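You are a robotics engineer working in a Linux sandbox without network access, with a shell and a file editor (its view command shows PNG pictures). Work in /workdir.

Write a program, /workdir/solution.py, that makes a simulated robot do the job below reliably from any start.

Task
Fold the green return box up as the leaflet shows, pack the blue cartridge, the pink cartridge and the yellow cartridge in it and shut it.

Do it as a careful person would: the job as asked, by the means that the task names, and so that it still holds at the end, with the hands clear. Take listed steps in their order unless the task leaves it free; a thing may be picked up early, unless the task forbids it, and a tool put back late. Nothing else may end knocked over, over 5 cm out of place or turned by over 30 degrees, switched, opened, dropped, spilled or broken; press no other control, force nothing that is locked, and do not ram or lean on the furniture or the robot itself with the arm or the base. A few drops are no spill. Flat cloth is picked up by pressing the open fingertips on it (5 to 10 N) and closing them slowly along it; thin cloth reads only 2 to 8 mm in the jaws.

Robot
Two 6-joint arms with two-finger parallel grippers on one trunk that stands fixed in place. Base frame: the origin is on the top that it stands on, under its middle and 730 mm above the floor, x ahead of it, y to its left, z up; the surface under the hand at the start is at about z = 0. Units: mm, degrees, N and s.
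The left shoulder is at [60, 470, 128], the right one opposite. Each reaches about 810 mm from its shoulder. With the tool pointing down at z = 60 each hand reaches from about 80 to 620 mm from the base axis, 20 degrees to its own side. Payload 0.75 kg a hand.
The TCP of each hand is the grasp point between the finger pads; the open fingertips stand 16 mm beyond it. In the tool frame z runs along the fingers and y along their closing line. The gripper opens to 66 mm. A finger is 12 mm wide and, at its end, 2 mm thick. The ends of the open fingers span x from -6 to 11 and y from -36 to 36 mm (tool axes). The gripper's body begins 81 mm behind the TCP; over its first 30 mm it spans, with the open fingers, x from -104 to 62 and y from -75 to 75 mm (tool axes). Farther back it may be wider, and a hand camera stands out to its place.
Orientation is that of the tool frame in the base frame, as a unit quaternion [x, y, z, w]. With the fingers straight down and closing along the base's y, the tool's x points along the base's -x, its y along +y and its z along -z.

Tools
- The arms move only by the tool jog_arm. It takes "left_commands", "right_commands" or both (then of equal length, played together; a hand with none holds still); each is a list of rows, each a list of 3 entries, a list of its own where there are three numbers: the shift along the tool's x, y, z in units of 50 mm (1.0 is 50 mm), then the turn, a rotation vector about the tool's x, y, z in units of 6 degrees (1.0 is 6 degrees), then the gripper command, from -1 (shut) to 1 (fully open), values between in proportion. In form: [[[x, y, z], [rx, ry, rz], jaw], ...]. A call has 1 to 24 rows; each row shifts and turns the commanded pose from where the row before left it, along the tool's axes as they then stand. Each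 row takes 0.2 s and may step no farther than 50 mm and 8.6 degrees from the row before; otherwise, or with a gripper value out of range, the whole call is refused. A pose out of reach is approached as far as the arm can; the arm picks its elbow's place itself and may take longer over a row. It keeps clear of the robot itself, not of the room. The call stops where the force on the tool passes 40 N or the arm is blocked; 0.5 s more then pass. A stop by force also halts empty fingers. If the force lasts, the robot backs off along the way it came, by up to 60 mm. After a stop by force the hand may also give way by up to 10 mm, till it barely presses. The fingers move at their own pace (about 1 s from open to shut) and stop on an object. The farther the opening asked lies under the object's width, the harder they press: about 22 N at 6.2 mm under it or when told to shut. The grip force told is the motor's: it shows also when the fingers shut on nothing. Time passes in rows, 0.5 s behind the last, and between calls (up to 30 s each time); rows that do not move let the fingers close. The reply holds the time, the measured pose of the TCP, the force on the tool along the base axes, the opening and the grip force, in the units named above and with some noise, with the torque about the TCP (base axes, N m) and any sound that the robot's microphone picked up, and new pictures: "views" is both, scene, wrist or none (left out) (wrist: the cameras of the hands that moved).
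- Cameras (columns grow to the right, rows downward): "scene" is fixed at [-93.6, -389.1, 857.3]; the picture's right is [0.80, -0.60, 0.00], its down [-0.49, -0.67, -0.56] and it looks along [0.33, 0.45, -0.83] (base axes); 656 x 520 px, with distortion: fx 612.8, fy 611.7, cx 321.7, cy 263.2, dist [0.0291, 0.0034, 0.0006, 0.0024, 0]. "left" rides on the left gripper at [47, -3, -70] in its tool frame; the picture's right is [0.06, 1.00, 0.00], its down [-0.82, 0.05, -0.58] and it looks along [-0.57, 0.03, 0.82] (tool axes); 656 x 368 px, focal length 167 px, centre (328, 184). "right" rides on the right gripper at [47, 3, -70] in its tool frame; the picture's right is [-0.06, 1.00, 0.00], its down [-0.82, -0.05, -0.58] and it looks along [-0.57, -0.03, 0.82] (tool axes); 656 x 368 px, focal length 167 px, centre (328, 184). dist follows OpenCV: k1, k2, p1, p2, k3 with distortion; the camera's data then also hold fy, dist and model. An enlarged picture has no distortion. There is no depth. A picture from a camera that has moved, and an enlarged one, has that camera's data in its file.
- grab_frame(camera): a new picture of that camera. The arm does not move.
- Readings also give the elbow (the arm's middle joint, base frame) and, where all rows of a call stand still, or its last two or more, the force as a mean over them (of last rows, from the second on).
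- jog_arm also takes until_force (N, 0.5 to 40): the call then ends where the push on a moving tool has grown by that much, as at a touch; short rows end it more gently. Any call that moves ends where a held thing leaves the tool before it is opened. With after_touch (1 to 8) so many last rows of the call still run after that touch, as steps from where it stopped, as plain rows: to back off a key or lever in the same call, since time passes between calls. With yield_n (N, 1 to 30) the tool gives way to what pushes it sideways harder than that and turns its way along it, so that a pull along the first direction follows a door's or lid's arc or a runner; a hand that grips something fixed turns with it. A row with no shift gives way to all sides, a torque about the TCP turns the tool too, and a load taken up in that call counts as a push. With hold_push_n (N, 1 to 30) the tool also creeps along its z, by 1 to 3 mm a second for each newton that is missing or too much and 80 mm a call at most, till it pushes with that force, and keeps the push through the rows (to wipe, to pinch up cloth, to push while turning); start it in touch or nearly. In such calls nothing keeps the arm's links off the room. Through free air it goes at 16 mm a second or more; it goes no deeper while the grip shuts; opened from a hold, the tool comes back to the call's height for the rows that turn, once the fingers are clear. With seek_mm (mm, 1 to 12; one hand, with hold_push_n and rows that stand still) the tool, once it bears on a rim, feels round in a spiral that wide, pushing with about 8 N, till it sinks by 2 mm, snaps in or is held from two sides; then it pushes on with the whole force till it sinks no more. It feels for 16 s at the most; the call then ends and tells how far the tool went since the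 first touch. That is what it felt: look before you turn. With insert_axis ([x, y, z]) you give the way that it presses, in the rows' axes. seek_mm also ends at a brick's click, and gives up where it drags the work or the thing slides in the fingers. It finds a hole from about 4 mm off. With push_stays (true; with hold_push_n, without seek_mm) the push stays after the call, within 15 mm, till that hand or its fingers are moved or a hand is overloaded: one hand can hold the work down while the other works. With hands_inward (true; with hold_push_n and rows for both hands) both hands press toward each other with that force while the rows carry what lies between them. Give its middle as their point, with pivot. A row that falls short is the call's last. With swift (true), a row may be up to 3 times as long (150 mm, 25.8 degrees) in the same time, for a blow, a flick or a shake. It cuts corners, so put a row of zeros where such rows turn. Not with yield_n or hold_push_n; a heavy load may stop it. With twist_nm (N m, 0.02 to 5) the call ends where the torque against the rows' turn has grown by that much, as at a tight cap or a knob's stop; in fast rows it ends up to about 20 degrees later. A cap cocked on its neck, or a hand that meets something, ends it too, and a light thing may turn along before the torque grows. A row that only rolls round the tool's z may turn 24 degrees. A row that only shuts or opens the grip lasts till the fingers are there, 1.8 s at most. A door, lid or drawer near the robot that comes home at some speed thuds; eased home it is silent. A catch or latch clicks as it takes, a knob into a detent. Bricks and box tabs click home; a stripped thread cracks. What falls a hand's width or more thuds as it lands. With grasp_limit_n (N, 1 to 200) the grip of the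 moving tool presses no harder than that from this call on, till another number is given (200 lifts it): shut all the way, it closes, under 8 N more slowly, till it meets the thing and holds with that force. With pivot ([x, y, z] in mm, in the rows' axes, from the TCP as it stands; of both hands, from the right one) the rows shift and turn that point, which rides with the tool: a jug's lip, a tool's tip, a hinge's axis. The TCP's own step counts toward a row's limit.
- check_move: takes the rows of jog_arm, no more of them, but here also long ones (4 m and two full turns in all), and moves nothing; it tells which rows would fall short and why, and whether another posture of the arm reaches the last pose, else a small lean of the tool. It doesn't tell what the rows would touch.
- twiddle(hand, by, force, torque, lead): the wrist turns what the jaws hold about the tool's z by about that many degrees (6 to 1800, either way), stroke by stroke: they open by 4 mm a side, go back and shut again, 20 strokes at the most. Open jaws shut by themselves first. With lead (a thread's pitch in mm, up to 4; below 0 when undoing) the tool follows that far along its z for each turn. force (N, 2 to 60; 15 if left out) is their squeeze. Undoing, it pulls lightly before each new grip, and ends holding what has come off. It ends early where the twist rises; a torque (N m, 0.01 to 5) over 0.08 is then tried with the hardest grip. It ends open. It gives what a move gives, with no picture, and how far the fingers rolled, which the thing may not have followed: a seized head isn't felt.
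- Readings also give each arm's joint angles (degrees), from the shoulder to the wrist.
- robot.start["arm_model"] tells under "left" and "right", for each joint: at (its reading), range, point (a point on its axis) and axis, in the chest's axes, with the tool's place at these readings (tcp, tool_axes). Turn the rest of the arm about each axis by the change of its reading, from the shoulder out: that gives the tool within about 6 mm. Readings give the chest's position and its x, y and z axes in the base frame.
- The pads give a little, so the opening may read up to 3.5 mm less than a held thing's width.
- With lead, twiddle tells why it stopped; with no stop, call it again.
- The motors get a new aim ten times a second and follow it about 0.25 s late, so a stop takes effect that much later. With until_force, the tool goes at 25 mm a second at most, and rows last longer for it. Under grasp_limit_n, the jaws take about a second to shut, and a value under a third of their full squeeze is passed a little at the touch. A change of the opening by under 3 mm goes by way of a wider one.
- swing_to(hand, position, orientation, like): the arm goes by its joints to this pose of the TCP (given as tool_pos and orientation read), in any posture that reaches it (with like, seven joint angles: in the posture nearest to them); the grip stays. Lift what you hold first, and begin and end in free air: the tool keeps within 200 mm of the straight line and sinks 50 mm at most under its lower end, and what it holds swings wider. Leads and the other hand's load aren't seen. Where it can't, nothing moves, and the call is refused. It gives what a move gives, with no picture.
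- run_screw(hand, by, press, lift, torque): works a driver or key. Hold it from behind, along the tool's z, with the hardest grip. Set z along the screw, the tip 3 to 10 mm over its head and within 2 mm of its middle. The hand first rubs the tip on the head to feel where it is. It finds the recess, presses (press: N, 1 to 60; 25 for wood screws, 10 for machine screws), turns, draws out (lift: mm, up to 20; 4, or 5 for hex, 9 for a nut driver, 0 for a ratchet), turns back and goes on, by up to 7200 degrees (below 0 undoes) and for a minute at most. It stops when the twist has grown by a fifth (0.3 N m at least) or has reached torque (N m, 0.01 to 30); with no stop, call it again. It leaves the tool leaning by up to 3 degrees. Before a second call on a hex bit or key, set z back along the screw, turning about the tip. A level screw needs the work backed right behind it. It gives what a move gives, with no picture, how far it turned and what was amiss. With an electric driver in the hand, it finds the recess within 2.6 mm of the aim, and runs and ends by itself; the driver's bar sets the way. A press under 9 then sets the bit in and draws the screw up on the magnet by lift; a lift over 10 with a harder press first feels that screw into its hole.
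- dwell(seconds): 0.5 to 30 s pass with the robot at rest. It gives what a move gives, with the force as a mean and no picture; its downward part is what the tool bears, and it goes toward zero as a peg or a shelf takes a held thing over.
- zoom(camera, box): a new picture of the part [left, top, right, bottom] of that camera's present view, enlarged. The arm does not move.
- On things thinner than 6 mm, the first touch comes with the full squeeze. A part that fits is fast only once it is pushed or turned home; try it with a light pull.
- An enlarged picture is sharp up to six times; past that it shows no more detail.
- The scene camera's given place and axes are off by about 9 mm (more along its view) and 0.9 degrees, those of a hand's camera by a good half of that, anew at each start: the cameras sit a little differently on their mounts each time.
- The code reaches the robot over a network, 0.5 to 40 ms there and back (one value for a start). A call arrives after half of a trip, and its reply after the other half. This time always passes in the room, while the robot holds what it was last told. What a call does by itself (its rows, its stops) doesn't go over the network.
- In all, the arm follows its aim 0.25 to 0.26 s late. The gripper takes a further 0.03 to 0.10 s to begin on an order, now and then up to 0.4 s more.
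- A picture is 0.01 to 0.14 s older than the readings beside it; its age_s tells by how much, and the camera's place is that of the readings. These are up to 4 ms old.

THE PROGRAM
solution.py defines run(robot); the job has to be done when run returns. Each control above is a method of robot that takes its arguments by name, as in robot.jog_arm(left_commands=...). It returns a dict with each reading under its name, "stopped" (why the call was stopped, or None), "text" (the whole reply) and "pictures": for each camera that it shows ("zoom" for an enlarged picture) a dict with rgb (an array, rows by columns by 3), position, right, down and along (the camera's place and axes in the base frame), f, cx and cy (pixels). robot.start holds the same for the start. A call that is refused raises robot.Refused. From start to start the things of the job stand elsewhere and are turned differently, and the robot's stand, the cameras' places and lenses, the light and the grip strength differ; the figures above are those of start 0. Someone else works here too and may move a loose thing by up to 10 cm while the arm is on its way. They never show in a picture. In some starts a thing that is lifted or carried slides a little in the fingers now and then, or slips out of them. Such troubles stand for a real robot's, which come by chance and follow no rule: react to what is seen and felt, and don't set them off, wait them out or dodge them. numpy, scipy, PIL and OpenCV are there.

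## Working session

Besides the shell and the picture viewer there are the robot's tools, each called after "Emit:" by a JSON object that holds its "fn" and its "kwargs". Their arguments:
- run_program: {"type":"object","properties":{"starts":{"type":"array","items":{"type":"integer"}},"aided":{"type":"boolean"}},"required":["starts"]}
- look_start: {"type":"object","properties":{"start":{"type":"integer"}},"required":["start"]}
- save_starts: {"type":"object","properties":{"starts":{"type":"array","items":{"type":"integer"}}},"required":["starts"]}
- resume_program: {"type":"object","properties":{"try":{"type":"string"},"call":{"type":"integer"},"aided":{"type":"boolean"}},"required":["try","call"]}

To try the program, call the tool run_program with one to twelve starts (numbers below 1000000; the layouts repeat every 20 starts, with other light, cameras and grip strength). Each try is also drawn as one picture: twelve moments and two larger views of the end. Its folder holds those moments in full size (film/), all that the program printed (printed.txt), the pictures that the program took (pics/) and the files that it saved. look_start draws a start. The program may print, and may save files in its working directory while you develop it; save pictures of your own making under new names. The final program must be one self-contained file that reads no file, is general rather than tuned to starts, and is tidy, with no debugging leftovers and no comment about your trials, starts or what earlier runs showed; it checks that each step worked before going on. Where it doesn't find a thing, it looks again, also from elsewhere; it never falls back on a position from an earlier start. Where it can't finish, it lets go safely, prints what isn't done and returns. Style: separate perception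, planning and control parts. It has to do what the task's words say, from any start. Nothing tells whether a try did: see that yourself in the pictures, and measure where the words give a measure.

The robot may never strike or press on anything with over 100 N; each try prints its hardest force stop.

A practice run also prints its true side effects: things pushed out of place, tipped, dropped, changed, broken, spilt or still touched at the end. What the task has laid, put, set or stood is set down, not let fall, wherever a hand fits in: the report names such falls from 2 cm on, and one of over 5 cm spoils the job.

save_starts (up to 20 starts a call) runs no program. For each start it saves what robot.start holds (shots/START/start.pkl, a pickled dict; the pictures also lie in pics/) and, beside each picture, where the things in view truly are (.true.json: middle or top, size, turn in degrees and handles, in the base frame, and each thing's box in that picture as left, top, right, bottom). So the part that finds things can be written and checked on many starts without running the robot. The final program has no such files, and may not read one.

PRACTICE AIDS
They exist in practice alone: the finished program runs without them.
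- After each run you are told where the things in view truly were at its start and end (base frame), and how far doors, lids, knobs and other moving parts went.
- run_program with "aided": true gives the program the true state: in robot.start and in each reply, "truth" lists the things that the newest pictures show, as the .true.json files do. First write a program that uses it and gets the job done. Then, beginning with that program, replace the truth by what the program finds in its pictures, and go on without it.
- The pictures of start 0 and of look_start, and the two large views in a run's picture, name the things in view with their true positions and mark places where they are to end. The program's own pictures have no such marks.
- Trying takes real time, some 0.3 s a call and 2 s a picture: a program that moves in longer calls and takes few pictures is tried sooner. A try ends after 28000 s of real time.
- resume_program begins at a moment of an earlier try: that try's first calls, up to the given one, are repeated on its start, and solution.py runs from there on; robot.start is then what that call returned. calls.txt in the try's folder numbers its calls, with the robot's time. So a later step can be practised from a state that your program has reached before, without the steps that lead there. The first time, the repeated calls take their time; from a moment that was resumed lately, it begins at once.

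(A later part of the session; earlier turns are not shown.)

```bash
cd /workdir; cat src/4plan.py
```

```text
# ---------------------------------------------------------------- planning

# A stroke is what one hand ('front' or 'rear', the lid's side) is about to do: its opening, and its main poses in
# the box's frame, the first of them in free air, as a function of which way round (+1, -1) the gripper is held.
Stroke = namedtuple('Stroke', 'role opening poses flips', defaults=[(1, -1)])
FRONT_HINGE, BACK_HINGE = PANELS['front'].hinge, PANELS['back'].hinge
WALL, LID, RIM = PANELS['front'].width, PANELS['lid'].width, 61.0


def prying(name, flip, spot, angle, opening):
    """The jaws span a flat panel, with the inner fingertip on `spot` and the outer one raised by `angle`."""
    out = PANELS[name].out
    return tool(spot, out * sind(angle) - UP * cosd(angle), flip * out, (2.5, -flip * opening / 2, 16))


def pry_spot(name):
    return PANELS[name].hinge * (1, 1, 0) - 3 * PANELS[name].out


def pry_stroke(name):
    opening = min(66, PANELS[name].width + 8.5)
    return Stroke('front' if name == 'inner' else 'rear', opening, lambda flip: [
        prying(name, flip, pry_spot(name) + UP * z, angle, opening) for z, angle in ((70, 0), (8, -6), (3, 40))])


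def hold_stroke(role, x, y):
    """Two fingertips hold the card down."""
    side = 1 if role == 'front' else -1
    return Stroke(role, 50, lambda flip: [tool((x, y, z), lean(0, 35 * side), -side * X, (11, 0, 16))
                                          for z in (100, CARD)], (1,))


def pin_stroke(role, y, height, tilt):
    """The shut fingers hold the card down, leaning out of the other hand's way."""
    return Stroke(role, 0, lambda flip: [tool((0, y, z), lean(0, tilt), flip * Y)
                                         for z in (max(120, height + 60), height)])


def fold_grip(name):
    """How far the hand leans outward while it folds this panel, and its opening."""
    return (10, 66) if name in SIDES else (15, 30) if name in WINGS else (25, 30)


def folding(name, flip, first, angle, out=0.0, up=0.0):
    """The outer finger bears on a panel that stood at `first` degrees and has been brought to `angle`."""
    panel, (tilt, opening) = PANELS[name], fold_grip(name)
    bite = min(13, panel.width * sind(first) - 2)
    radial, normal = panel.out * cosd(angle) + UP * sind(angle), UP * cosd(angle) - panel.out * sind(angle)
    if angle < 90 - tilt:
        point, spot = radial * (panel.width - 2) - 1.5 * normal, (2.5, (opening / 2 + 1) * flip, 16 - bite)
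    else:
        point, spot = radial * (panel.width - 2 - bite) - 2 * normal, (2.5, opening / 2 * flip, 16)
    return tool(panel.hinge + point + panel.out * out + UP * up, -UP * cosd(tilt) - panel.out * sind(tilt),
                flip * panel.out, spot)


def fold_stroke(name, first=17.0):
    return Stroke('rear', fold_grip(name)[1], lambda flip: [
        folding(name, flip, first, first, 13, 75), folding(name, flip, first, first, 13), folding(name, flip, first, 140)])


def fold_holder(name):
    x = -20 * PANELS[name].out[0]
    return hold_stroke('front', x, -40 if name in SIDES else 128 if name in WINGS else 135)


def ear_pinch(name, flip, side_angle, angle, height=44.0):
    """The fingers reach over an ear's upper edge."""
    ear, out = PANELS[name], PANELS[PANELS[name].parent].out
    upward, inward = out * cosd(side_angle) + UP * sind(side_angle), UP * cosd(side_angle) - out * sind(side_angle)
    radial, across = (ear.out * cosd(a) + inward * sind(a) for a in (angle, np.clip(angle, 3, 157)))
    return tool(ear.hinge + upward * height + 40 * radial, -upward, flip * np.cross(across, upward))


def ear_stroke(name, side_angle=88.0, first=-15.0):
    return Stroke('rear' if 'back' in name else 'front', 34, lambda flip: [
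        ear_pinch(name, flip, side_angle, first, 100),
        *(ear_pinch(name, flip, side_angle, angle) for angle in np.linspace(first, 165, 5))])


def ear_holder(name):
    return hold_stroke('front', 0, -110) if 'back' in name else hold_stroke('rear', 0, 120)


def forward(angle):
    """The direction of a panel of the front wall that stands at this angle, and its inner face's normal."""
    return np.array([0, -cosd(angle), sind(angle)]), np.array([0, sind(angle), cosd(angle)])


def on_front(angle, radius, outside=0.0):
    radial, normal = forward(angle)
    return FRONT_HINGE + radial * radius - normal * outside


def front_edge(wall, inner):
    """The free edge of the inner wall."""
    return on_front(wall, WALL) + PANELS['top'].width * forward(wall + inner / 4)[0] + \
        PANELS['inner'].width * forward(wall + inner)[0] - 1.5 * forward(wall + inner)[1]


def scooping(flip, point, tilt, opening):
    """The fingers come from the front, leaning by `tilt`, with the lower (outer) fingertip on `point`."""
    return tool(point, lean(0, tilt), flip * Y, (2.5, -flip * opening / 2, 16))


def braking(flip, wall, angle):
    """The fingers pinch the inner wall's crease and point back along `angle`."""
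    radial, normal = forward(angle)
    return tool(on_front(wall, WALL + 0.3), -radial, flip * normal)


def brake_entry(inner):
    radial, normal = forward(45)
    return front_edge(0, inner) - 10 * radial - 4 * normal


def brake_stroke(inner=19.0):
    return Stroke('front', 40, lambda flip: [
        scooping(flip, brake_entry(inner) + (0, -25, 70), 45, 40), scooping(flip, brake_entry(inner) - 25 * Y, 45, 40),
        braking(flip, 20, 60), braking(flip, 8, 112)])


def cupping(flip, angle, height, radius=45.0):
    """One fingertip backs the upright front wall while the other turns the inner wall over; also the opening."""
    outer = np.array([0, -63, height])
    span = np.array([0, -55 + radius * sind(angle) - 1.5 * cosd(angle), RIM + radius * cosd(angle) + 1.5 * sind(angle)]) \
        - outer
    opening = min(66, np.linalg.norm(span))
    return tool(outer, np.cross(span, X), flip * span, (2.5, -flip * opening / 2, 16)), opening


CUP = Stroke('front', 44, lambda flip: [
    scooping(flip, (0, -175, 110), 30, 44), scooping(flip, (0, -175, 30), 56, 44), scooping(flip, (0, -150, 14), 56, 44),
    cupping(flip, 105, 35, 42)[0], scooping(flip, (0, -63, 8), 0, 28)])
LOCK = Stroke('front', 0, lambda flip: [tool((0, -56, z), -UP, flip * X) for z in (110, RIM)])
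FLOOR_PIN = pin_stroke('rear', 38, CARD, -40)
RIM_PIN = pin_stroke('front', -51, RIM, 55)


def backward(angle):
    """The direction of a panel of the lid's chain that stands at this angle, and its outer face's normal."""
    return np.array([0, cosd(angle), sind(angle)]), np.array([0, sind(angle), -cosd(angle)])


def on_lid(back, lid, radius=LID):
    return BACK_HINGE + WALL * backward(back)[0] + radius * backward(back + lid)[0]


def flap_pinch(flip, flap, back, radius=32.0):
    """The fingers reach over the flap's edge while the lid is lifted by it."""
    radial, normal = backward(min(114, 0.9 * back + flap))
    return tool(on_lid(back, 0.15 * back) + radial * radius, -radial, flip * normal)


def lift_stroke(flap=67.0):
    return Stroke('rear', 26, lambda flip: [flap_pinch(flip, flap, 0, 90), flap_pinch(flip, flap, 0),
                                            flap_pinch(flip, flap, 52)])


def lid_pushing(flip, back, lid, out=0.0, up=0.0):
    """The shut fingers push the lid from behind: with their flank on its end while it is low, then with their tips."""
    slope = back + lid
    along, normal = lean(0, -np.interp(slope, (120, 180), (48, 30))), backward(slope)[1]
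    if slope < 62:
        return tool(on_lid(back, lid) + 1.5 * normal + (0, out, up), along, flip * Y, (2.5, 7 * flip, 1))
    return tool(on_lid(back, lid, 75) + 2 * normal + (0, out, up), along, flip * Y)


def push_stroke(back=20.0, lid=-2.0):
    return Stroke('rear', 0, lambda flip: [lid_pushing(flip, back, lid, 36, 60), lid_pushing(flip, back, lid, 34, -4),
                                           lid_pushing(flip, 90, 18), lid_pushing(flip, 90, 90)])


def tucked_flap(lid):
    """The flap's angle at which its edge hangs just inside the front wall."""
    return 180 - lid - np.degrees(np.arcsin((on_lid(90, lid)[1] + 46) / PANELS['flap'].width))


def tucking(flip, lid, flap, out=0.0, below=10.0):
    """A fingertip leads the flap's edge, staying above the front wall."""
    _, y, z = on_lid(90, lid) + PANELS['flap'].width * backward(90 + lid + flap)[0]
    height = max(RIM + 1.5, z - below)
    return tool((0, y - 2 - out + 0.35 * max(0, z - height) - 0.4 * max(0, lid - 69), height), lean(0, 45), flip * Y)


STROKES = {
    'sides': [make(name) for name in SIDES for make in (pry_stroke, fold_stroke, fold_holder)],
    'ears': [make(name) for name in EARS for make in (ear_stroke, ear_holder)],
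    'roll': [pry_stroke('inner'), FLOOR_PIN, brake_stroke(), CUP, LOCK],
    'lid': [make(name) for name in ('flap', *WINGS) for make in (pry_stroke, fold_stroke, fold_holder)] +
           [RIM_PIN, lift_stroke(), push_stroke()],
}


def stroke_spheres(place, stroke):
    return np.concatenate([hand_spheres(place @ M, stroke.opening) for flip in stroke.flips for M in stroke.poses(flip)])


def clearance(arm, poses, opening, obstacles):
    """How clear of the obstacles the arm keeps at these poses (very negative if out of reach), and its joints."""
    path = arm.chain.along(poses, margin=6)
    if path is None:
        return -1000.0, None
    return gap(np.concatenate([arm.chain.spheres(q, opening) for q in path]), obstacles), path


def choose_grip(arm, options, opening, room, other):
    """Of the options (key: poses), the key whose poses are in reach and best clear of everything."""
    def merit(key):
        clear, path = clearance(arm, options[key], opening, room.furniture())
        if path is None:
            return clear
        hands = np.array([hand_spheres(M, opening) for M in options[key]])
        cameras = hands[:, :len(CAMERAS)].reshape(-1, 4)
        return min(clear, 20) + 0.5 * min(gap(cameras, room.box.spheres()), 10) + \
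            0.5 * min(gap(hands.reshape(-1, 4), other.spheres()), 15) - 1.2 * np.abs(np.array(path)[:, 5]).max()

    merits = {key: merit(key) for key in options}
    best = max(merits, key=merits.get)
    if merits[best] < -500:
        raise Trouble(f'the {arm.hand} arm cannot reach there')
    return best


def room_at(place, strokes, roles, room, enough=20.0):
    """The least clearance that the box and the strokes have with the box at this place, `enough` at most."""
    furniture = room.furniture()
    least = min(enough, gap(room.box.moved(place).spheres(), np.r_[room.sheet(), room.MAST]) + 8)
    for stroke in strokes:
        best = -1000.0
        for flip in stroke.flips:
            if best < least:
                poses = [place @ M for M in stroke.poses(flip)]
                best = max(best, clearance(roles[stroke.role], poses, stroke.opening, furniture)[0])
        least = min(least, best)
        if least < -30:
            break
    return least


def choose_stage(wished, strokes, roles, room):
    """The place for the box, as near the one wished as may be, that gives the strokes room."""
    offsets = sorted(product(range(-90, 46, 15), range(-120, 121, 30), (0, -12, 12)),
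                     key=lambda offset: np.linalg.norm(np.multiply(offset, (1, 0.6, 3))))
    best = (-np.inf, wished)
    for x, y, yaw in offsets:
        place = shift(x, y) @ wished @ turn(UP, yaw)
        cost = 0.04 * np.linalg.norm((x, 0.6 * y, 3 * yaw))
        if 20 - cost <= best[0]:
            break
        best = max(best, (room_at(place, strokes, roles, room) - cost, place), key=lambda option: option[0])
    return best[1]


def slide_path(room, goal):
    """Places that take the box to the goal without pushing it against the leaflet."""
    def path(back):
        via = shift(-back) @ room.box.pose
        count = int(max(apart(via, goal)[0] / 20, apart(via, goal)[1] / 5)) + 2
        return [room.box.pose] + [between(via, goal, s) for s in np.linspace(0, 1, count)]

    return max((path(back) for back in (0, 20, 40, 60)), key=lambda places: min(
        12, *(gap(room.box.moved(place).spheres(), room.sheet()) for place in places[2:])))


def sliding(flip, place, height, tilt=0.0):
    """Both fingertips stand on the floor."""
    return place @ tool((0, 0, height), lean(tilt, 0), flip * X)


def plan_route(arm, goal, opening, obstacles):
    """Joint angles by which the arm gets to the joint angles `goal` through free air."""
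    chain, start = arm.chain, arm.q + arm.offsets

    def room_for(q):
        parts = chain.spheres(q, opening)
        if arm.load:
            parts = np.r_[parts, spheres(apply(chain.forward(q), [(-18, 0, 10), (22, 0, 10)]), 22)]
        return min(gap(parts, obstacles), (parts[:, 2] - parts[:, 3]).min() + 5)

    def detours(q):
        M = chain.forward(q)
        targets = [shift(z=50) @ M, shift(z=120) @ M, M @ shift(z=-70), shift(z=100) @ M @ shift(z=-70),
                   tool((*M[:2, 3], 260), -UP, M[:3, 1])]
        return [[]] + [path for path in (chain.along([target], q) for target in targets) if path]

    def length(route):
        return np.abs(np.diff(route, axis=0)[:, :5]).sum()

    def least_room(route):
        return min(room_for(q) for a, b in zip(route, route[1:])
                   for q in np.linspace(a, b, int(np.abs((b - a) / (1, 1, 1, 2, 2, 3)).max() / 0.03) + 2))

    needed = min(18, room_for(start) - 2, room_for(goal) - 2)
    routes = sorted(([start, *first, *last, goal] for first, last in product(detours(start), detours(goal))), key=length)
    routes += [[start, *first, arm.home(), *last, goal] for first, last in product(detours(start)[:3], detours(goal)[:3])]
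    best = (-np.inf, None)
    for route in routes:
        best = max(best, (least_room(route), route), key=lambda option: option[0])
        if best[0] >= needed:
            break
    if best[0] < min(needed, 4) - 4:
        raise Trouble(f'the {arm.hand} arm finds no free way')
    return best[1][1:]


VIEWS = [(10, 0, 0, 270, 0), (25, 0, 90, 280, 60), (25, 0, -90, 280, -60), (15, 25, 45, 240, -80), (15, -25, -45, 240, 80),
         (40, 0, 0, 300, 0), (35, 25, -130, 260, 40), (35, -25, 130, 260, -40), (0, 0, -60, 200, -110)]


def viewpoint(arm, target, view, obstacles):
    """A pose from which the hand's camera sees the target, or None. A view gives the tool's lean outward and
    sideways, its roll and the camera's distance."""
    outward, sideways, roll, distance = view[:4]
    radial = unit((target - arm.chain.shoulder) * (1, 1, 0))
    side = np.cross(UP, radial)
    for more in (0, 12, -12, 24, -24, 36):
        along = np.tan(np.radians(min(outward + more, 60))) * radial + np.tan(np.radians(sideways)) * side - UP
        M = tool(target, along, side * cosd(roll) + radial * sind(roll), (47 - 0.16 * distance, 0, distance - 70))
        if clearance(arm, [M], 66, obstacles)[0] > 35:
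            return M
    return None


def grasping(flip, pitch):
    """The jaws span a cartridge's width, leaning along it by `pitch`."""
    return tool((0, 0, 6.5), lean(pitch, 0), flip * Y)


def setting_down(place, grip, tilt=0.0):
    """The hand's poses over and at the place, where the cartridge stands on one edge if it is tilted."""
    low = shift(z=20 * abs(sind(tilt))) @ turn(place[:3, 0], tilt, place[:3, 3]) @ place @ grip
    return [low @ shift(z=-85), low]


def parking_places(room, colour, kept_free):
    """Where a cartridge is out of the way: first the places beside the strip in which the box is worked on."""
    cartridge, obstacles = room.cartridges[colour], np.r_[room.furniture(), room.box.spheres(), kept_free]
    options = [cartridge._replace(pose=planar(x, y, yaw)) for x, y, yaw in
               product(range(35, 500, 35), range(-455, 400, 35), (0, 90))]
    options = [option.pose for option in options if gap(option.spheres(), room.sheet()) > 40 and
               gap(option.spheres(), room.loose(but=colour)) > 24 and gap(option.spheres(), obstacles) > 22]
    return sorted(options, key=lambda place: apart(place, cartridge.pose)[0] + 600 * (place[0, 3] < 400) +
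                  600 * (50 < place[0, 3] < 370))
```

```bash
cd /workdir; cat src/3vision.py
```

```text
# ---------------------------------------------------------------- perception

def camera_pose(picture):
    axes = np.stack([picture['right'], picture['down'], picture['along']], 1)
    return pose(nearest_rotation(axes), picture['position'])


class View:
    """A picture, the pose of its camera, and which pixels are green (1), bare (-1) or hidden by something (0)."""

    def __init__(self, picture, camera):
        self.camera = camera
        self.focal = np.array([picture['f'], picture.get('fy', picture['f'])])
        self.centre = np.array([picture['cx'], picture['cy']]) - 0.5
        rgb = np.ascontiguousarray(picture['rgb'], np.uint8)
        if 'dist' in picture:
            lens = np.array([[self.focal[0], 0, self.centre[0]], [0, self.focal[1], self.centre[1]], [0, 0, 1]])
            rgb = cv2.undistort(rgb, lens, np.asarray(picture['dist'], float))
        self.rgb = cv2.GaussianBlur(rgb.astype(np.float32), (0, 0), 0.6)
        red, green, blue = cv2.split(self.rgb)
        tint = np.minimum((green - red) / (green + red + 10), (green - blue) / (green + blue + 10) + 0.05)
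        value = self.rgb.max(2)
        bright = np.percentile(value[tint < 0.08], 85) if (tint < 0.08).any() else 128
        self.green = tint - 0.085
        covered = (self.green < 0) & ((value < 0.4 * bright) | (blue > 1.15 * red) | (self.rgb.min(2) < 0.45 * value))
        covered = cv2.morphologyEx(covered.astype(np.uint8), cv2.MORPH_OPEN, np.ones((5, 5)))
        self.hidden = cv2.dilate(covered, np.ones((5, 5))).astype(np.float32)
        self.kind = np.where(self.green > 0, 1, self.hidden - 1).astype(np.float32)

    def project(self, points, camera=None):
        camera = self.camera if camera is None else camera
        local = (points - camera[:3, 3]) @ camera[:3, :3]
        return local[..., :2] / np.maximum(local[..., 2:], 1e-3) * self.focal + self.centre

    def rays(self, pixels):
        return np.column_stack([(pixels - self.centre) / self.focal, np.ones(len(pixels))]) @ self.camera[:3, :3].T

    def on_level(self, pixels, height):
        rays = self.rays(pixels)
        return self.camera[:3, 3] + rays * ((height - self.camera[2, 3]) / np.minimum(rays[:, 2:], -1e-3))

    @staticmethod
    def sample(image, pixels, outside=0.0):
        """The image's values at these pixels."""
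        if not pixels.size:
            return np.zeros(pixels.shape[:-1], np.float32)
        grid = np.clip(pixels, -9, 9999).astype(np.float32).reshape(len(pixels), -1, 2)
        return cv2.remap(image, grid, None, cv2.INTER_LINEAR, borderValue=outside).reshape(pixels.shape[:-1])


def sweep_poses(views, images, points, weights, xs, ys, yaws):
    """The planar pose at which the weighted points meet the highest values in the images, and that mean value."""
    shifts = np.array(list(product(xs, ys, [0])), np.float32)
    best = (-np.inf, None)
    for yaw in yaws:
        cloud = apply(turn(UP, yaw), points).astype(np.float32) + shifts[:, None]
        scores = sum(view.sample(image, view.project(cloud, view.camera.astype(np.float32))) @ weights
                     for view, image in zip(views, images))
        if scores.max() > best[0]:
            best = (scores.max(), planar(*shifts[scores.argmax(), :2], yaw))
    return best[1], best[0] / weights[weights > 0].sum()


def search_pose(views, images, points, weights, near, reach, swing, step=12):
    """Coarse to fine search within `reach` mm and `swing` degrees of a planar pose."""
    pitch = step / 2
    while True:
        offsets = np.arange(-int(reach / step), int(reach / step) + 1) * step
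        yaws = yaw_of(near) + np.arange(-int(swing / pitch), int(swing / pitch) + 1) * pitch
        blurred = [cv2.GaussianBlur(image, (0, 0), step / 5) for image in images]
        near, score = sweep_poses(views, blurred, points, weights, near[0, 3] + offsets, near[1, 3] + offsets, yaws)
        if step <= 3:
            return near, score
        reach, swing, step, pitch = 1.5 * step, min(swing, 1.5 * pitch), step / 2, pitch / 2


def search_box(box, views, reach, swing, step=12):
    """Where the box, folded as it is, covers most green and least bare top."""
    model = box.moved(np.eye(4))
    points = np.r_[model.surface()[::3], model.outline()[::2]]
    place, score = search_pose(views, [view.kind for view in views], points, np.ones(len(points), np.float32),
                               box.pose, reach, swing, step)
    return box.moved(place), score


def search_blank(view, near, reach, swing, step):
    """Where the flat blank covers green and has bare top around it."""
    around = (BLANK.edge_points + 14 * BLANK.edge_normals)[::4]
    around = np.insert(around[BLANK.panel_at(around) < 0], 2, 0, axis=1)
    inside = Box(np.eye(4)).surface()[::3]
    weights = np.r_[np.ones(len(inside)), -np.ones(len(around))].astype(np.float32)
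    return search_pose([view], [view.kind], np.r_[inside, around], weights, near, reach, swing, step)


def find_blank(views):
    """The flat blank, looked for all over the first view and checked in the others; None if it is not there."""
    guesses = [search_blank(views[0], planar(220, 150, yaw), 260, 24, 16)[0] for yaw in range(0, 360, 45)]
    best = Box(max(guesses, key=lambda guess: sum(search_blank(view, guess, 48, 8, 8)[1] for view in views)))
    return best if (views[0].sample(views[0].kind, views[0].project(best.surface())) > 0).mean() > 0.3 else None


def find_leaflet(views):
    """The frame of the leaflet's lower edge, from the grid of green drawings on it; None if it is not in view."""
    big = [(u + a, 51 + b) for u in (-103, 103) for a in (-18, 0, 18) for b in (-20, 0, 20)]
    small = [(u + a, v) for u in (-151, -50, 50, 151) for v in (140, 225) for a in (-12, 12)]
    blank = list(product((-190, -170, -30, 0, 30, 55, 155, 185), (20, 50, 80))) + \
        list(product((-203, -101, 0, 101, 203), (110, 143, 188, 260))) + list(product((-103, 103), (2, 100)))
    weights = np.r_[np.ones(len(big + small)), -1.2 * np.ones(len(blank))].astype(np.float32)
    images = [(view.green > -0.01).astype(np.float32) for view in views]
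    place, score = search_pose(views, images, on_leaflet(big + small + blank), weights, planar(470, 150, 0), 420, 30)
    return place if score > 0.35 else None


Edges = namedtuple('Edges', 'panels points heights pixels normals')


def first_hits(frames, eye, rays):
    """How far along each ray the nearest panel lies, in lengths of the ray."""
    nearest = np.full(len(rays), np.inf)
    for number, frame in enumerate(frames):
        origin, ways = (eye - frame[:3, 3]) @ frame[:3, :3], rays @ frame[:3, :3]
        far = ((CARD if origin[2] > CARD / 2 else 0) - origin[2]) / np.where(ways[:, 2] == 0, 1e-9, ways[:, 2])
        hit = (far > 0) & (BLANK.panel_at(origin[:2] + far[:, None] * ways[:, :2]) == number)
        nearest[hit] = np.minimum(nearest[hit], far[hit])
    return nearest


def expected_edges(box, view):
    """The edge points of the box at which the picture should turn from green to something else."""
    frames, eye = box.frames(), view.camera[:3, 3]
    panels, points, outward = BLANK.edge_panels, BLANK.edge_points, BLANK.edge_normals
    eyes = np.einsum('nij,ni->nj', frames[:, :3, :3], eye - frames[:, :3, 3])[panels]
    heights = np.where(eyes[:, 2] > CARD / 2, CARD, 0)
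    spots, inside = (placed(frames, panels, points - inset * outward, heights) for inset in (0, 1.5))
    pixels = view.project(spots)
    along = view.project(placed(frames, panels, points + outward[:, ::-1] * (1, -1), heights)) - pixels
    normals = along[:, ::-1] * (1, -1) / np.maximum(np.linalg.norm(along, axis=1, keepdims=True), 1e-6)
    depth = ((pixels - view.project(inside)) * normals).sum(1)
    normals *= np.sign(depth)[:, None]
    rim = ((view.project(placed(frames, panels, points, CARD - heights)) - pixels) * normals).sum(1)
    keep = (view.sample(view.hidden, pixels, 1.0) < 0.5) & (np.abs(depth) > 0.12)
    index = np.flatnonzero(keep)
    distance = np.linalg.norm(inside[index] - eye, axis=1)
    seen = (1 - first_hits(frames, eye, inside[index] - eye)) * distance < 1.5
    free = np.isinf(first_hits(frames, eye, view.rays(pixels[index] + 2.5 * normals[index])))
    cut, rim = BLANK.edge_cut[index], rim[index]
    index = index[seen & ((free & (cut | (rim < 0.5))) | (cut & (rim > 1.0)))]
    return Edges(panels[index], points[index], heights[index], pixels[index], normals[index])


def edge_offsets(view, edges, reach):
    """How far along its normal each edge shows in the picture (pixels); NaN where it does not."""
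    steps = np.arange(-reach, reach + 0.1, 0.5)
    lines = edges.pixels[:, None] + steps[:, None] * edges.normals[:, None]
    green, hidden = view.sample(view.green, lines), view.sample(view.hidden, lines, 1.0)
    ends = (green[:, :-1] > 0) & (green[:, 1:] <= 0) & (hidden[:, 1:] < 0.5)
    offsets = np.where(ends, steps[:-1] + 0.5 * green[:, :-1] / np.maximum(green[:, :-1] - green[:, 1:], 1e-6), np.inf)
    offsets = offsets[np.arange(len(offsets)), np.abs(offsets).argmin(1)]
    return np.where(np.isfinite(offsets), offsets, np.nan)


def matched_edges(box, view, reach):
    """The expected edges that show, each with the pixel where it does."""
    edges = expected_edges(box, view)
    offsets = edge_offsets(view, edges, reach)
    edges = edges._replace(pixels=edges.pixels + offsets[:, None] * edges.normals)
    return Edges(*(part[np.isfinite(offsets)] for part in edges))


def misfit(view, edges, frames, camera):
    pixels = view.project(placed(frames, edges.panels, edges.points, edges.heights), camera)
    return ((pixels - edges.pixels) * edges.normals).sum(1)


def softened(errors, scale):
    """Residuals whose squares grow only slowly past `scale`."""
    return np.sign(errors) * scale * np.sqrt(np.log1p((errors / scale) ** 2))


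def support(box, views, panels=NAMES):
    """How many edge points of these panels show where they should, and how many points speak against them."""
    numbers = [NAMES.index(name) for name in panels]
    found = missing = 0.0
    for view in views:
        edges = expected_edges(box, view)
        offsets = edge_offsets(view, edges, 3)[np.isin(edges.panels, numbers)]
        fits = np.nan_to_num(np.exp(-(offsets / 2.2) ** 4))
        faces = view.project(box.surface()[np.isin(BLANK.face_panels, numbers)])
        found += fits.sum()
        missing += (1 - fits).sum() + 3 * (view.sample(view.kind, faces) < -0.9).sum()
    return found, missing


def carried_by(name):
    """A panel and all that hang on it."""
    return [name] + [far for child in NAMES if PANELS[child].parent == name for far in carried_by(child)]


def scan_crease(box, views, name, low, high):
    """The box with this crease at the angle that the pictures bear out best."""
    def score(angle):
        found, missing = support(box.folded({name: angle}), views, carried_by(name))
        return found - 0.4 * missing - 0.04 * abs(angle - box[name])
    return box.folded({name: max(np.arange(low, high + 1, 3.0), key=score)})


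def refine_box(box, views, doubts, reaches=(9, 6, 4, 2.5, 2.5)):
    """Fit the box's pose and the creases in `doubts` (name: degrees) to the edges; also how sure each value is."""
    spread = np.r_[8, 8, 4, 1.0, 0.4, list(doubts.values())]

    def model(values):
        return Box(box.pose @ planar(*values[:3]), {**box.angles, **{
            name: box[name] + change for name, change in zip(doubts, values[5:])}})

    def residuals(scaled):
        values = scaled * spread
        frames = shift(z=values[3]) @ model(values).frames()
        errors = [misfit(view, edges, frames, view.camera) + values[4] for view, edges in zip(views, matches)]
        return np.r_[softened(np.concatenate(errors), reach / 3) / 1.5, scaled]

    scaled = np.zeros(len(spread))
    for reach in reaches:
        matches = [matched_edges(model(scaled * spread), view, reach) for view in views]
        result = least_squares(residuals, scaled, max_nfev=5)
        scaled = result.x
    errors = np.sqrt(np.diag(np.linalg.inv(result.jac.T @ result.jac))) * spread
    return model(scaled * spread), {'place': np.hypot(*errors[:2]), 'yaw': errors[2], **dict(zip(doubts, errors[5:]))}


def fit_box(box, views, ranges):
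    """The box as the views show it, and whether it fits them."""
    if ranges:
        box, _ = refine_box(box, views, {}, (9, 5))
    for name, (low, high) in ranges.items():
        box = scan_crease(box, views, name, low, high)
    box, _ = refine_box(box, views, {name: 5.0 if name in ranges else 2.0 for name in NAMES
                                     if name in ranges or box[name]})
    found, missing = support(box, views)
    return box, found > 60 and found > 0.7 * missing


def fit_camera(box, view):
    """The edges of the flat blank in a view whose camera is known only roughly; None if too few show."""
    start = box.pose @ inverse(search_blank(view, box.pose, 64, 16, 8)[0]) @ view.camera
    frames, values = box.frames(), np.zeros(6)
    for reach in (12, 9, 6, 4, 3, 2, 2):
        view.camera = start @ nudge(values)
        edges = matched_edges(box, view, reach)
        values = least_squares(lambda v: np.r_[softened(misfit(view, edges, frames, start @ nudge(v)), reach / 3),
                                               v / (12, 12, 12, 3, 3, 3)], values, max_nfev=6).x
    view.camera = start @ nudge(values)
    found, missing = support(box, [view])
    return matched_edges(box, view, 2) if found > 70 and found > 1.3 * missing else None


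Shot = namedtuple('Shot', 'batch camera view edges')
SPREADS = {'scene': [8, 8, 8, 0.7, 0.7, 0.7],
           **dict.fromkeys(HANDS, [1.2, 1.2, 1.2, 1.5, 1.5, 2.5, 6, 6, 6, 0.6, 0.6, 0.6])}


def calibrate(places, shots):
    """From batches of pictures of the flat blank: its place in each batch, the errors of the cameras and of the
    arms' readings, and how ill each picture fits. A shot's camera is a function of those errors."""
    spread = np.r_[np.concatenate(list(SPREADS.values())), 0.4, [30, 30, 10] * len(places)]

    def unpack(scaled):
        *errors, fringe, moves = np.split(scaled * spread, np.cumsum([*map(len, SPREADS.values()), 1]))
        return [place @ planar(*move) for place, move in zip(places, moves.reshape(-1, 3))], \
            dict(zip(SPREADS, errors)), fringe

    def misfits(scaled):
        found, errors, fringe = unpack(scaled)
        return [misfit(shot.view, shot.edges, np.repeat([found[shot.batch]], len(NAMES), 0), shot.camera(errors)) +
                fringe for shot in shots]

    scaled = np.zeros(len(spread))
    for scale in (20, 3, 1):
        scaled = least_squares(lambda v: np.r_[softened(np.concatenate(misfits(v)), scale) / 3, v], scaled,
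                               max_nfev=12).x
    return *unpack(scaled)[:2], [np.mean(np.abs(values)) for values in misfits(scaled)]


HUES = {'blue': 205, 'pink': 325, 'yellow': 47}
BEARINGS = np.array([(cosd(a), sind(a)) for a in range(0, 360, 10)])


def coloured_patches(view, colour):
    """The pixels of each patch of this colour, together with the white label that it frames."""
    hue, saturation, value = cv2.split(cv2.cvtColor(view.rgb, cv2.COLOR_RGB2HSV))
    bare = view.kind < -0.9
    plain, bright = (np.median(image[bare]) if bare.any() else 0 for image in (saturation, value))
    least = max(0.5, plain + 0.17) if colour == 'yellow' else 0.25
    painted = (np.abs(wrap(hue - HUES[colour])) < 22) & (saturation > least) & (value > 0.4 * bright)
    count, labels = cv2.connectedComponents(cv2.dilate(painted.astype(np.uint8), np.ones((5, 5))))
    _, whites = cv2.connectedComponents(((saturation < 0.3) & (value > 1.25 * bright)).astype(np.uint8))
    areas, patches = np.bincount(whites.ravel()), []
    for label in range(1, count):
        patch = painted & (labels == label)
        if (saturation[patch] > 0.45).sum() > 25:
            touching = np.unique(whites[labels == label])
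            patch |= np.isin(whites, touching[areas[touching] < 1.5 * patch.sum()])
            patches.append(np.argwhere(patch)[:, ::-1].astype(float))
    return patches


def cartridge_sightings(view, colour):
    """Each patch of this colour with the cartridge that fits its outline best: (misfit in mm, cartridge)."""
    sightings = []
    for pixels in coloured_patches(view, colour):
        (x, y), (a, b), yaw = cv2.minAreaRect(view.on_level(pixels, 10)[:, :2].astype(np.float32))
        if not (20 < max(a, b) < 170 and -80 < x < 640 and abs(y) < 520):
            continue
        reach = (pixels @ BEARINGS.T).max(0) + 0.5
        scale = np.linalg.norm(view.camera[:3, 3] - (x, y, 0)) / view.focal[0]
        for size, handicap in ((CARTRIDGE, 0.0), (CARTRIDGE[[0, 2, 1]], 1.5)):
            corners = np.array(list(product((-0.5, 0.5), (-0.5, 0.5), (0, 1)))) * size

            def errors(v):
                return ((view.project(apply(planar(*v[:3]), corners)) @ BEARINGS.T).max(0) - reach) * scale - v[3]
            fits = [least_squares(lambda v: np.r_[errors(v), 2 * v[3]], [x, y, yaw + quarter, 0], max_nfev=15)
                    for quarter in (0, 90)]
            best = min(fits, key=lambda fit: fit.cost)
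            sightings.append((np.sqrt(np.mean(best.fun ** 2)) + handicap, Cartridge(planar(*best.x[:3]), size)))
    return sightings


class Eyes:
    """Takes the pictures and keeps what is known of the room up to date."""

    def __init__(self, robot, arms, room):
        self.robot, self.arms, self.room = robot, arms, room
        self.errors = {name: np.zeros(len(spread)) for name, spread in SPREADS.items()}
        self.places, self.shots = [], []

    def camera_of(self, picture, arm=None):
        """Where the camera of this picture was, as a function of the errors."""
        given = camera_pose(picture)
        if arm is None:
            there = shift(*given[:3, 3])
            return lambda errors: there @ nudge(errors['scene']) @ inverse(there) @ given
        joints, mount = arm.measured, inverse(arm.reading) @ given
        return lambda errors: arm.chain.forward(joints + np.radians(errors[arm.hand][:6])) @ mount @ \
            nudge(errors[arm.hand][6:])

    def view_of(self, picture, arm=None):
        return View(picture, self.camera_of(picture, arm)(self.errors))

    def picture(self, arm=None, around=None):
        """A new picture of a hand's camera or of the scene's, the latter enlarged around the points given."""
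        if around is not None:
            whole = self.view_of(self.robot.start['pictures']['scene'])
            pixels = whole.project(around)
            middle, half = (pixels.max(0) + pixels.min(0)) / 2, np.maximum(np.ptp(pixels, axis=0) / 2 + 25, 60)
            low, high = np.maximum(middle - half, 0), np.minimum(middle + half, whole.kind.shape[::-1])
            if np.all(high - low > 60):
                return self.robot.zoom(camera='scene', box=np.r_[low, high].astype(int).tolist())['pictures']['zoom']
        name = 'scene' if arm is None else arm.hand
        return self.robot.grab_frame(camera=name)['pictures'][name]

    def view(self, arm=None, around=None):
        return self.view_of(self.picture(arm, around), arm)

    def find_all(self, views):
        """Look for the blank, the leaflet and the cartridges; the scene's view comes first."""
        self.room.box = self.room.box or find_blank(views)
        leaflet = find_leaflet(views)
        self.room.leaflet = self.room.leaflet if leaflet is None else leaflet
        for colour in COLOURS:
            self.find_cartridge(colour, views[:1], 7) or self.find_cartridge(colour, views[1:], 5)

    def find_cartridge(self, colour, views, tolerance):
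        """Whether the cartridge shows with an outline that is off by no more than `tolerance` mm."""
        sightings = [sighting for view in views for sighting in cartridge_sightings(view, colour)]
        error, cartridge = min(sightings, key=lambda sighting: sighting[0], default=(np.inf, None))
        if error < tolerance:
            self.room.cartridges[colour] = cartridge
        note_cartridge(self, colour, views, error, cartridge)  # DEV
        return error < tolerance

    def begin_batch(self):
        self.places.append(self.room.box.pose)

    def shoot(self, arm=None):
        """Add a picture of the flat blank to the batch; whether it could be used."""
        picture = self.picture(arm, None if arm else self.room.box.outline())
        view = self.view_of(picture, arm)
        edges = fit_camera(self.room.box, view)
        if edges is not None:
            self.shots.append(Shot(len(self.places) - 1, self.camera_of(picture, arm), view, edges))
        note_shot(self, arm, picture, edges)  # DEV
        return edges is not None

    def end_batch(self):
        """Calibrate on all the pictures that agree; whether the batch was sound. An unsound one is dropped."""
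        batch = len(self.places) - 1
        misfits = calibrate(self.places, self.shots)[2]
        good = [shot for shot, error in zip(self.shots, misfits) if error < 1.6]
        sound = sum(shot.batch == batch for shot in good) >= max(6, 0.75 * sum(s.batch == batch for s in self.shots))
        self.shots = [shot for shot in good if sound or shot.batch != batch]
        if sound:
            self.places, self.errors, _ = calibrate(self.places, self.shots)
            self.room.box = Box(self.places[-1])
            for arm in self.arms:
                arm.offsets = np.radians(self.errors[arm.hand][:6])
        note_calibration(self, misfits, sound)  # DEV
        return sound

    def look(self, arms, ranges=None):
        """Fit the box to new pictures, with the creases in `ranges` (name: lowest and highest angle) unknown."""
        ranges = ranges or {}
        views = [self.view(around=self.room.box.outline())] + [self.view(arm) for arm in arms]
        box, fits = fit_box(self.room.box, views, ranges)
        if not fits:
            views[0] = self.view()
            box, fits = fit_box(search_box(self.room.box, views, 144, 42)[0], views, ranges)
        note_look(self, views, ranges, box, fits)  # DEV
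        if not fits:
            raise Trouble('the box does not show as expected')
        self.room.box = box
        return views
```

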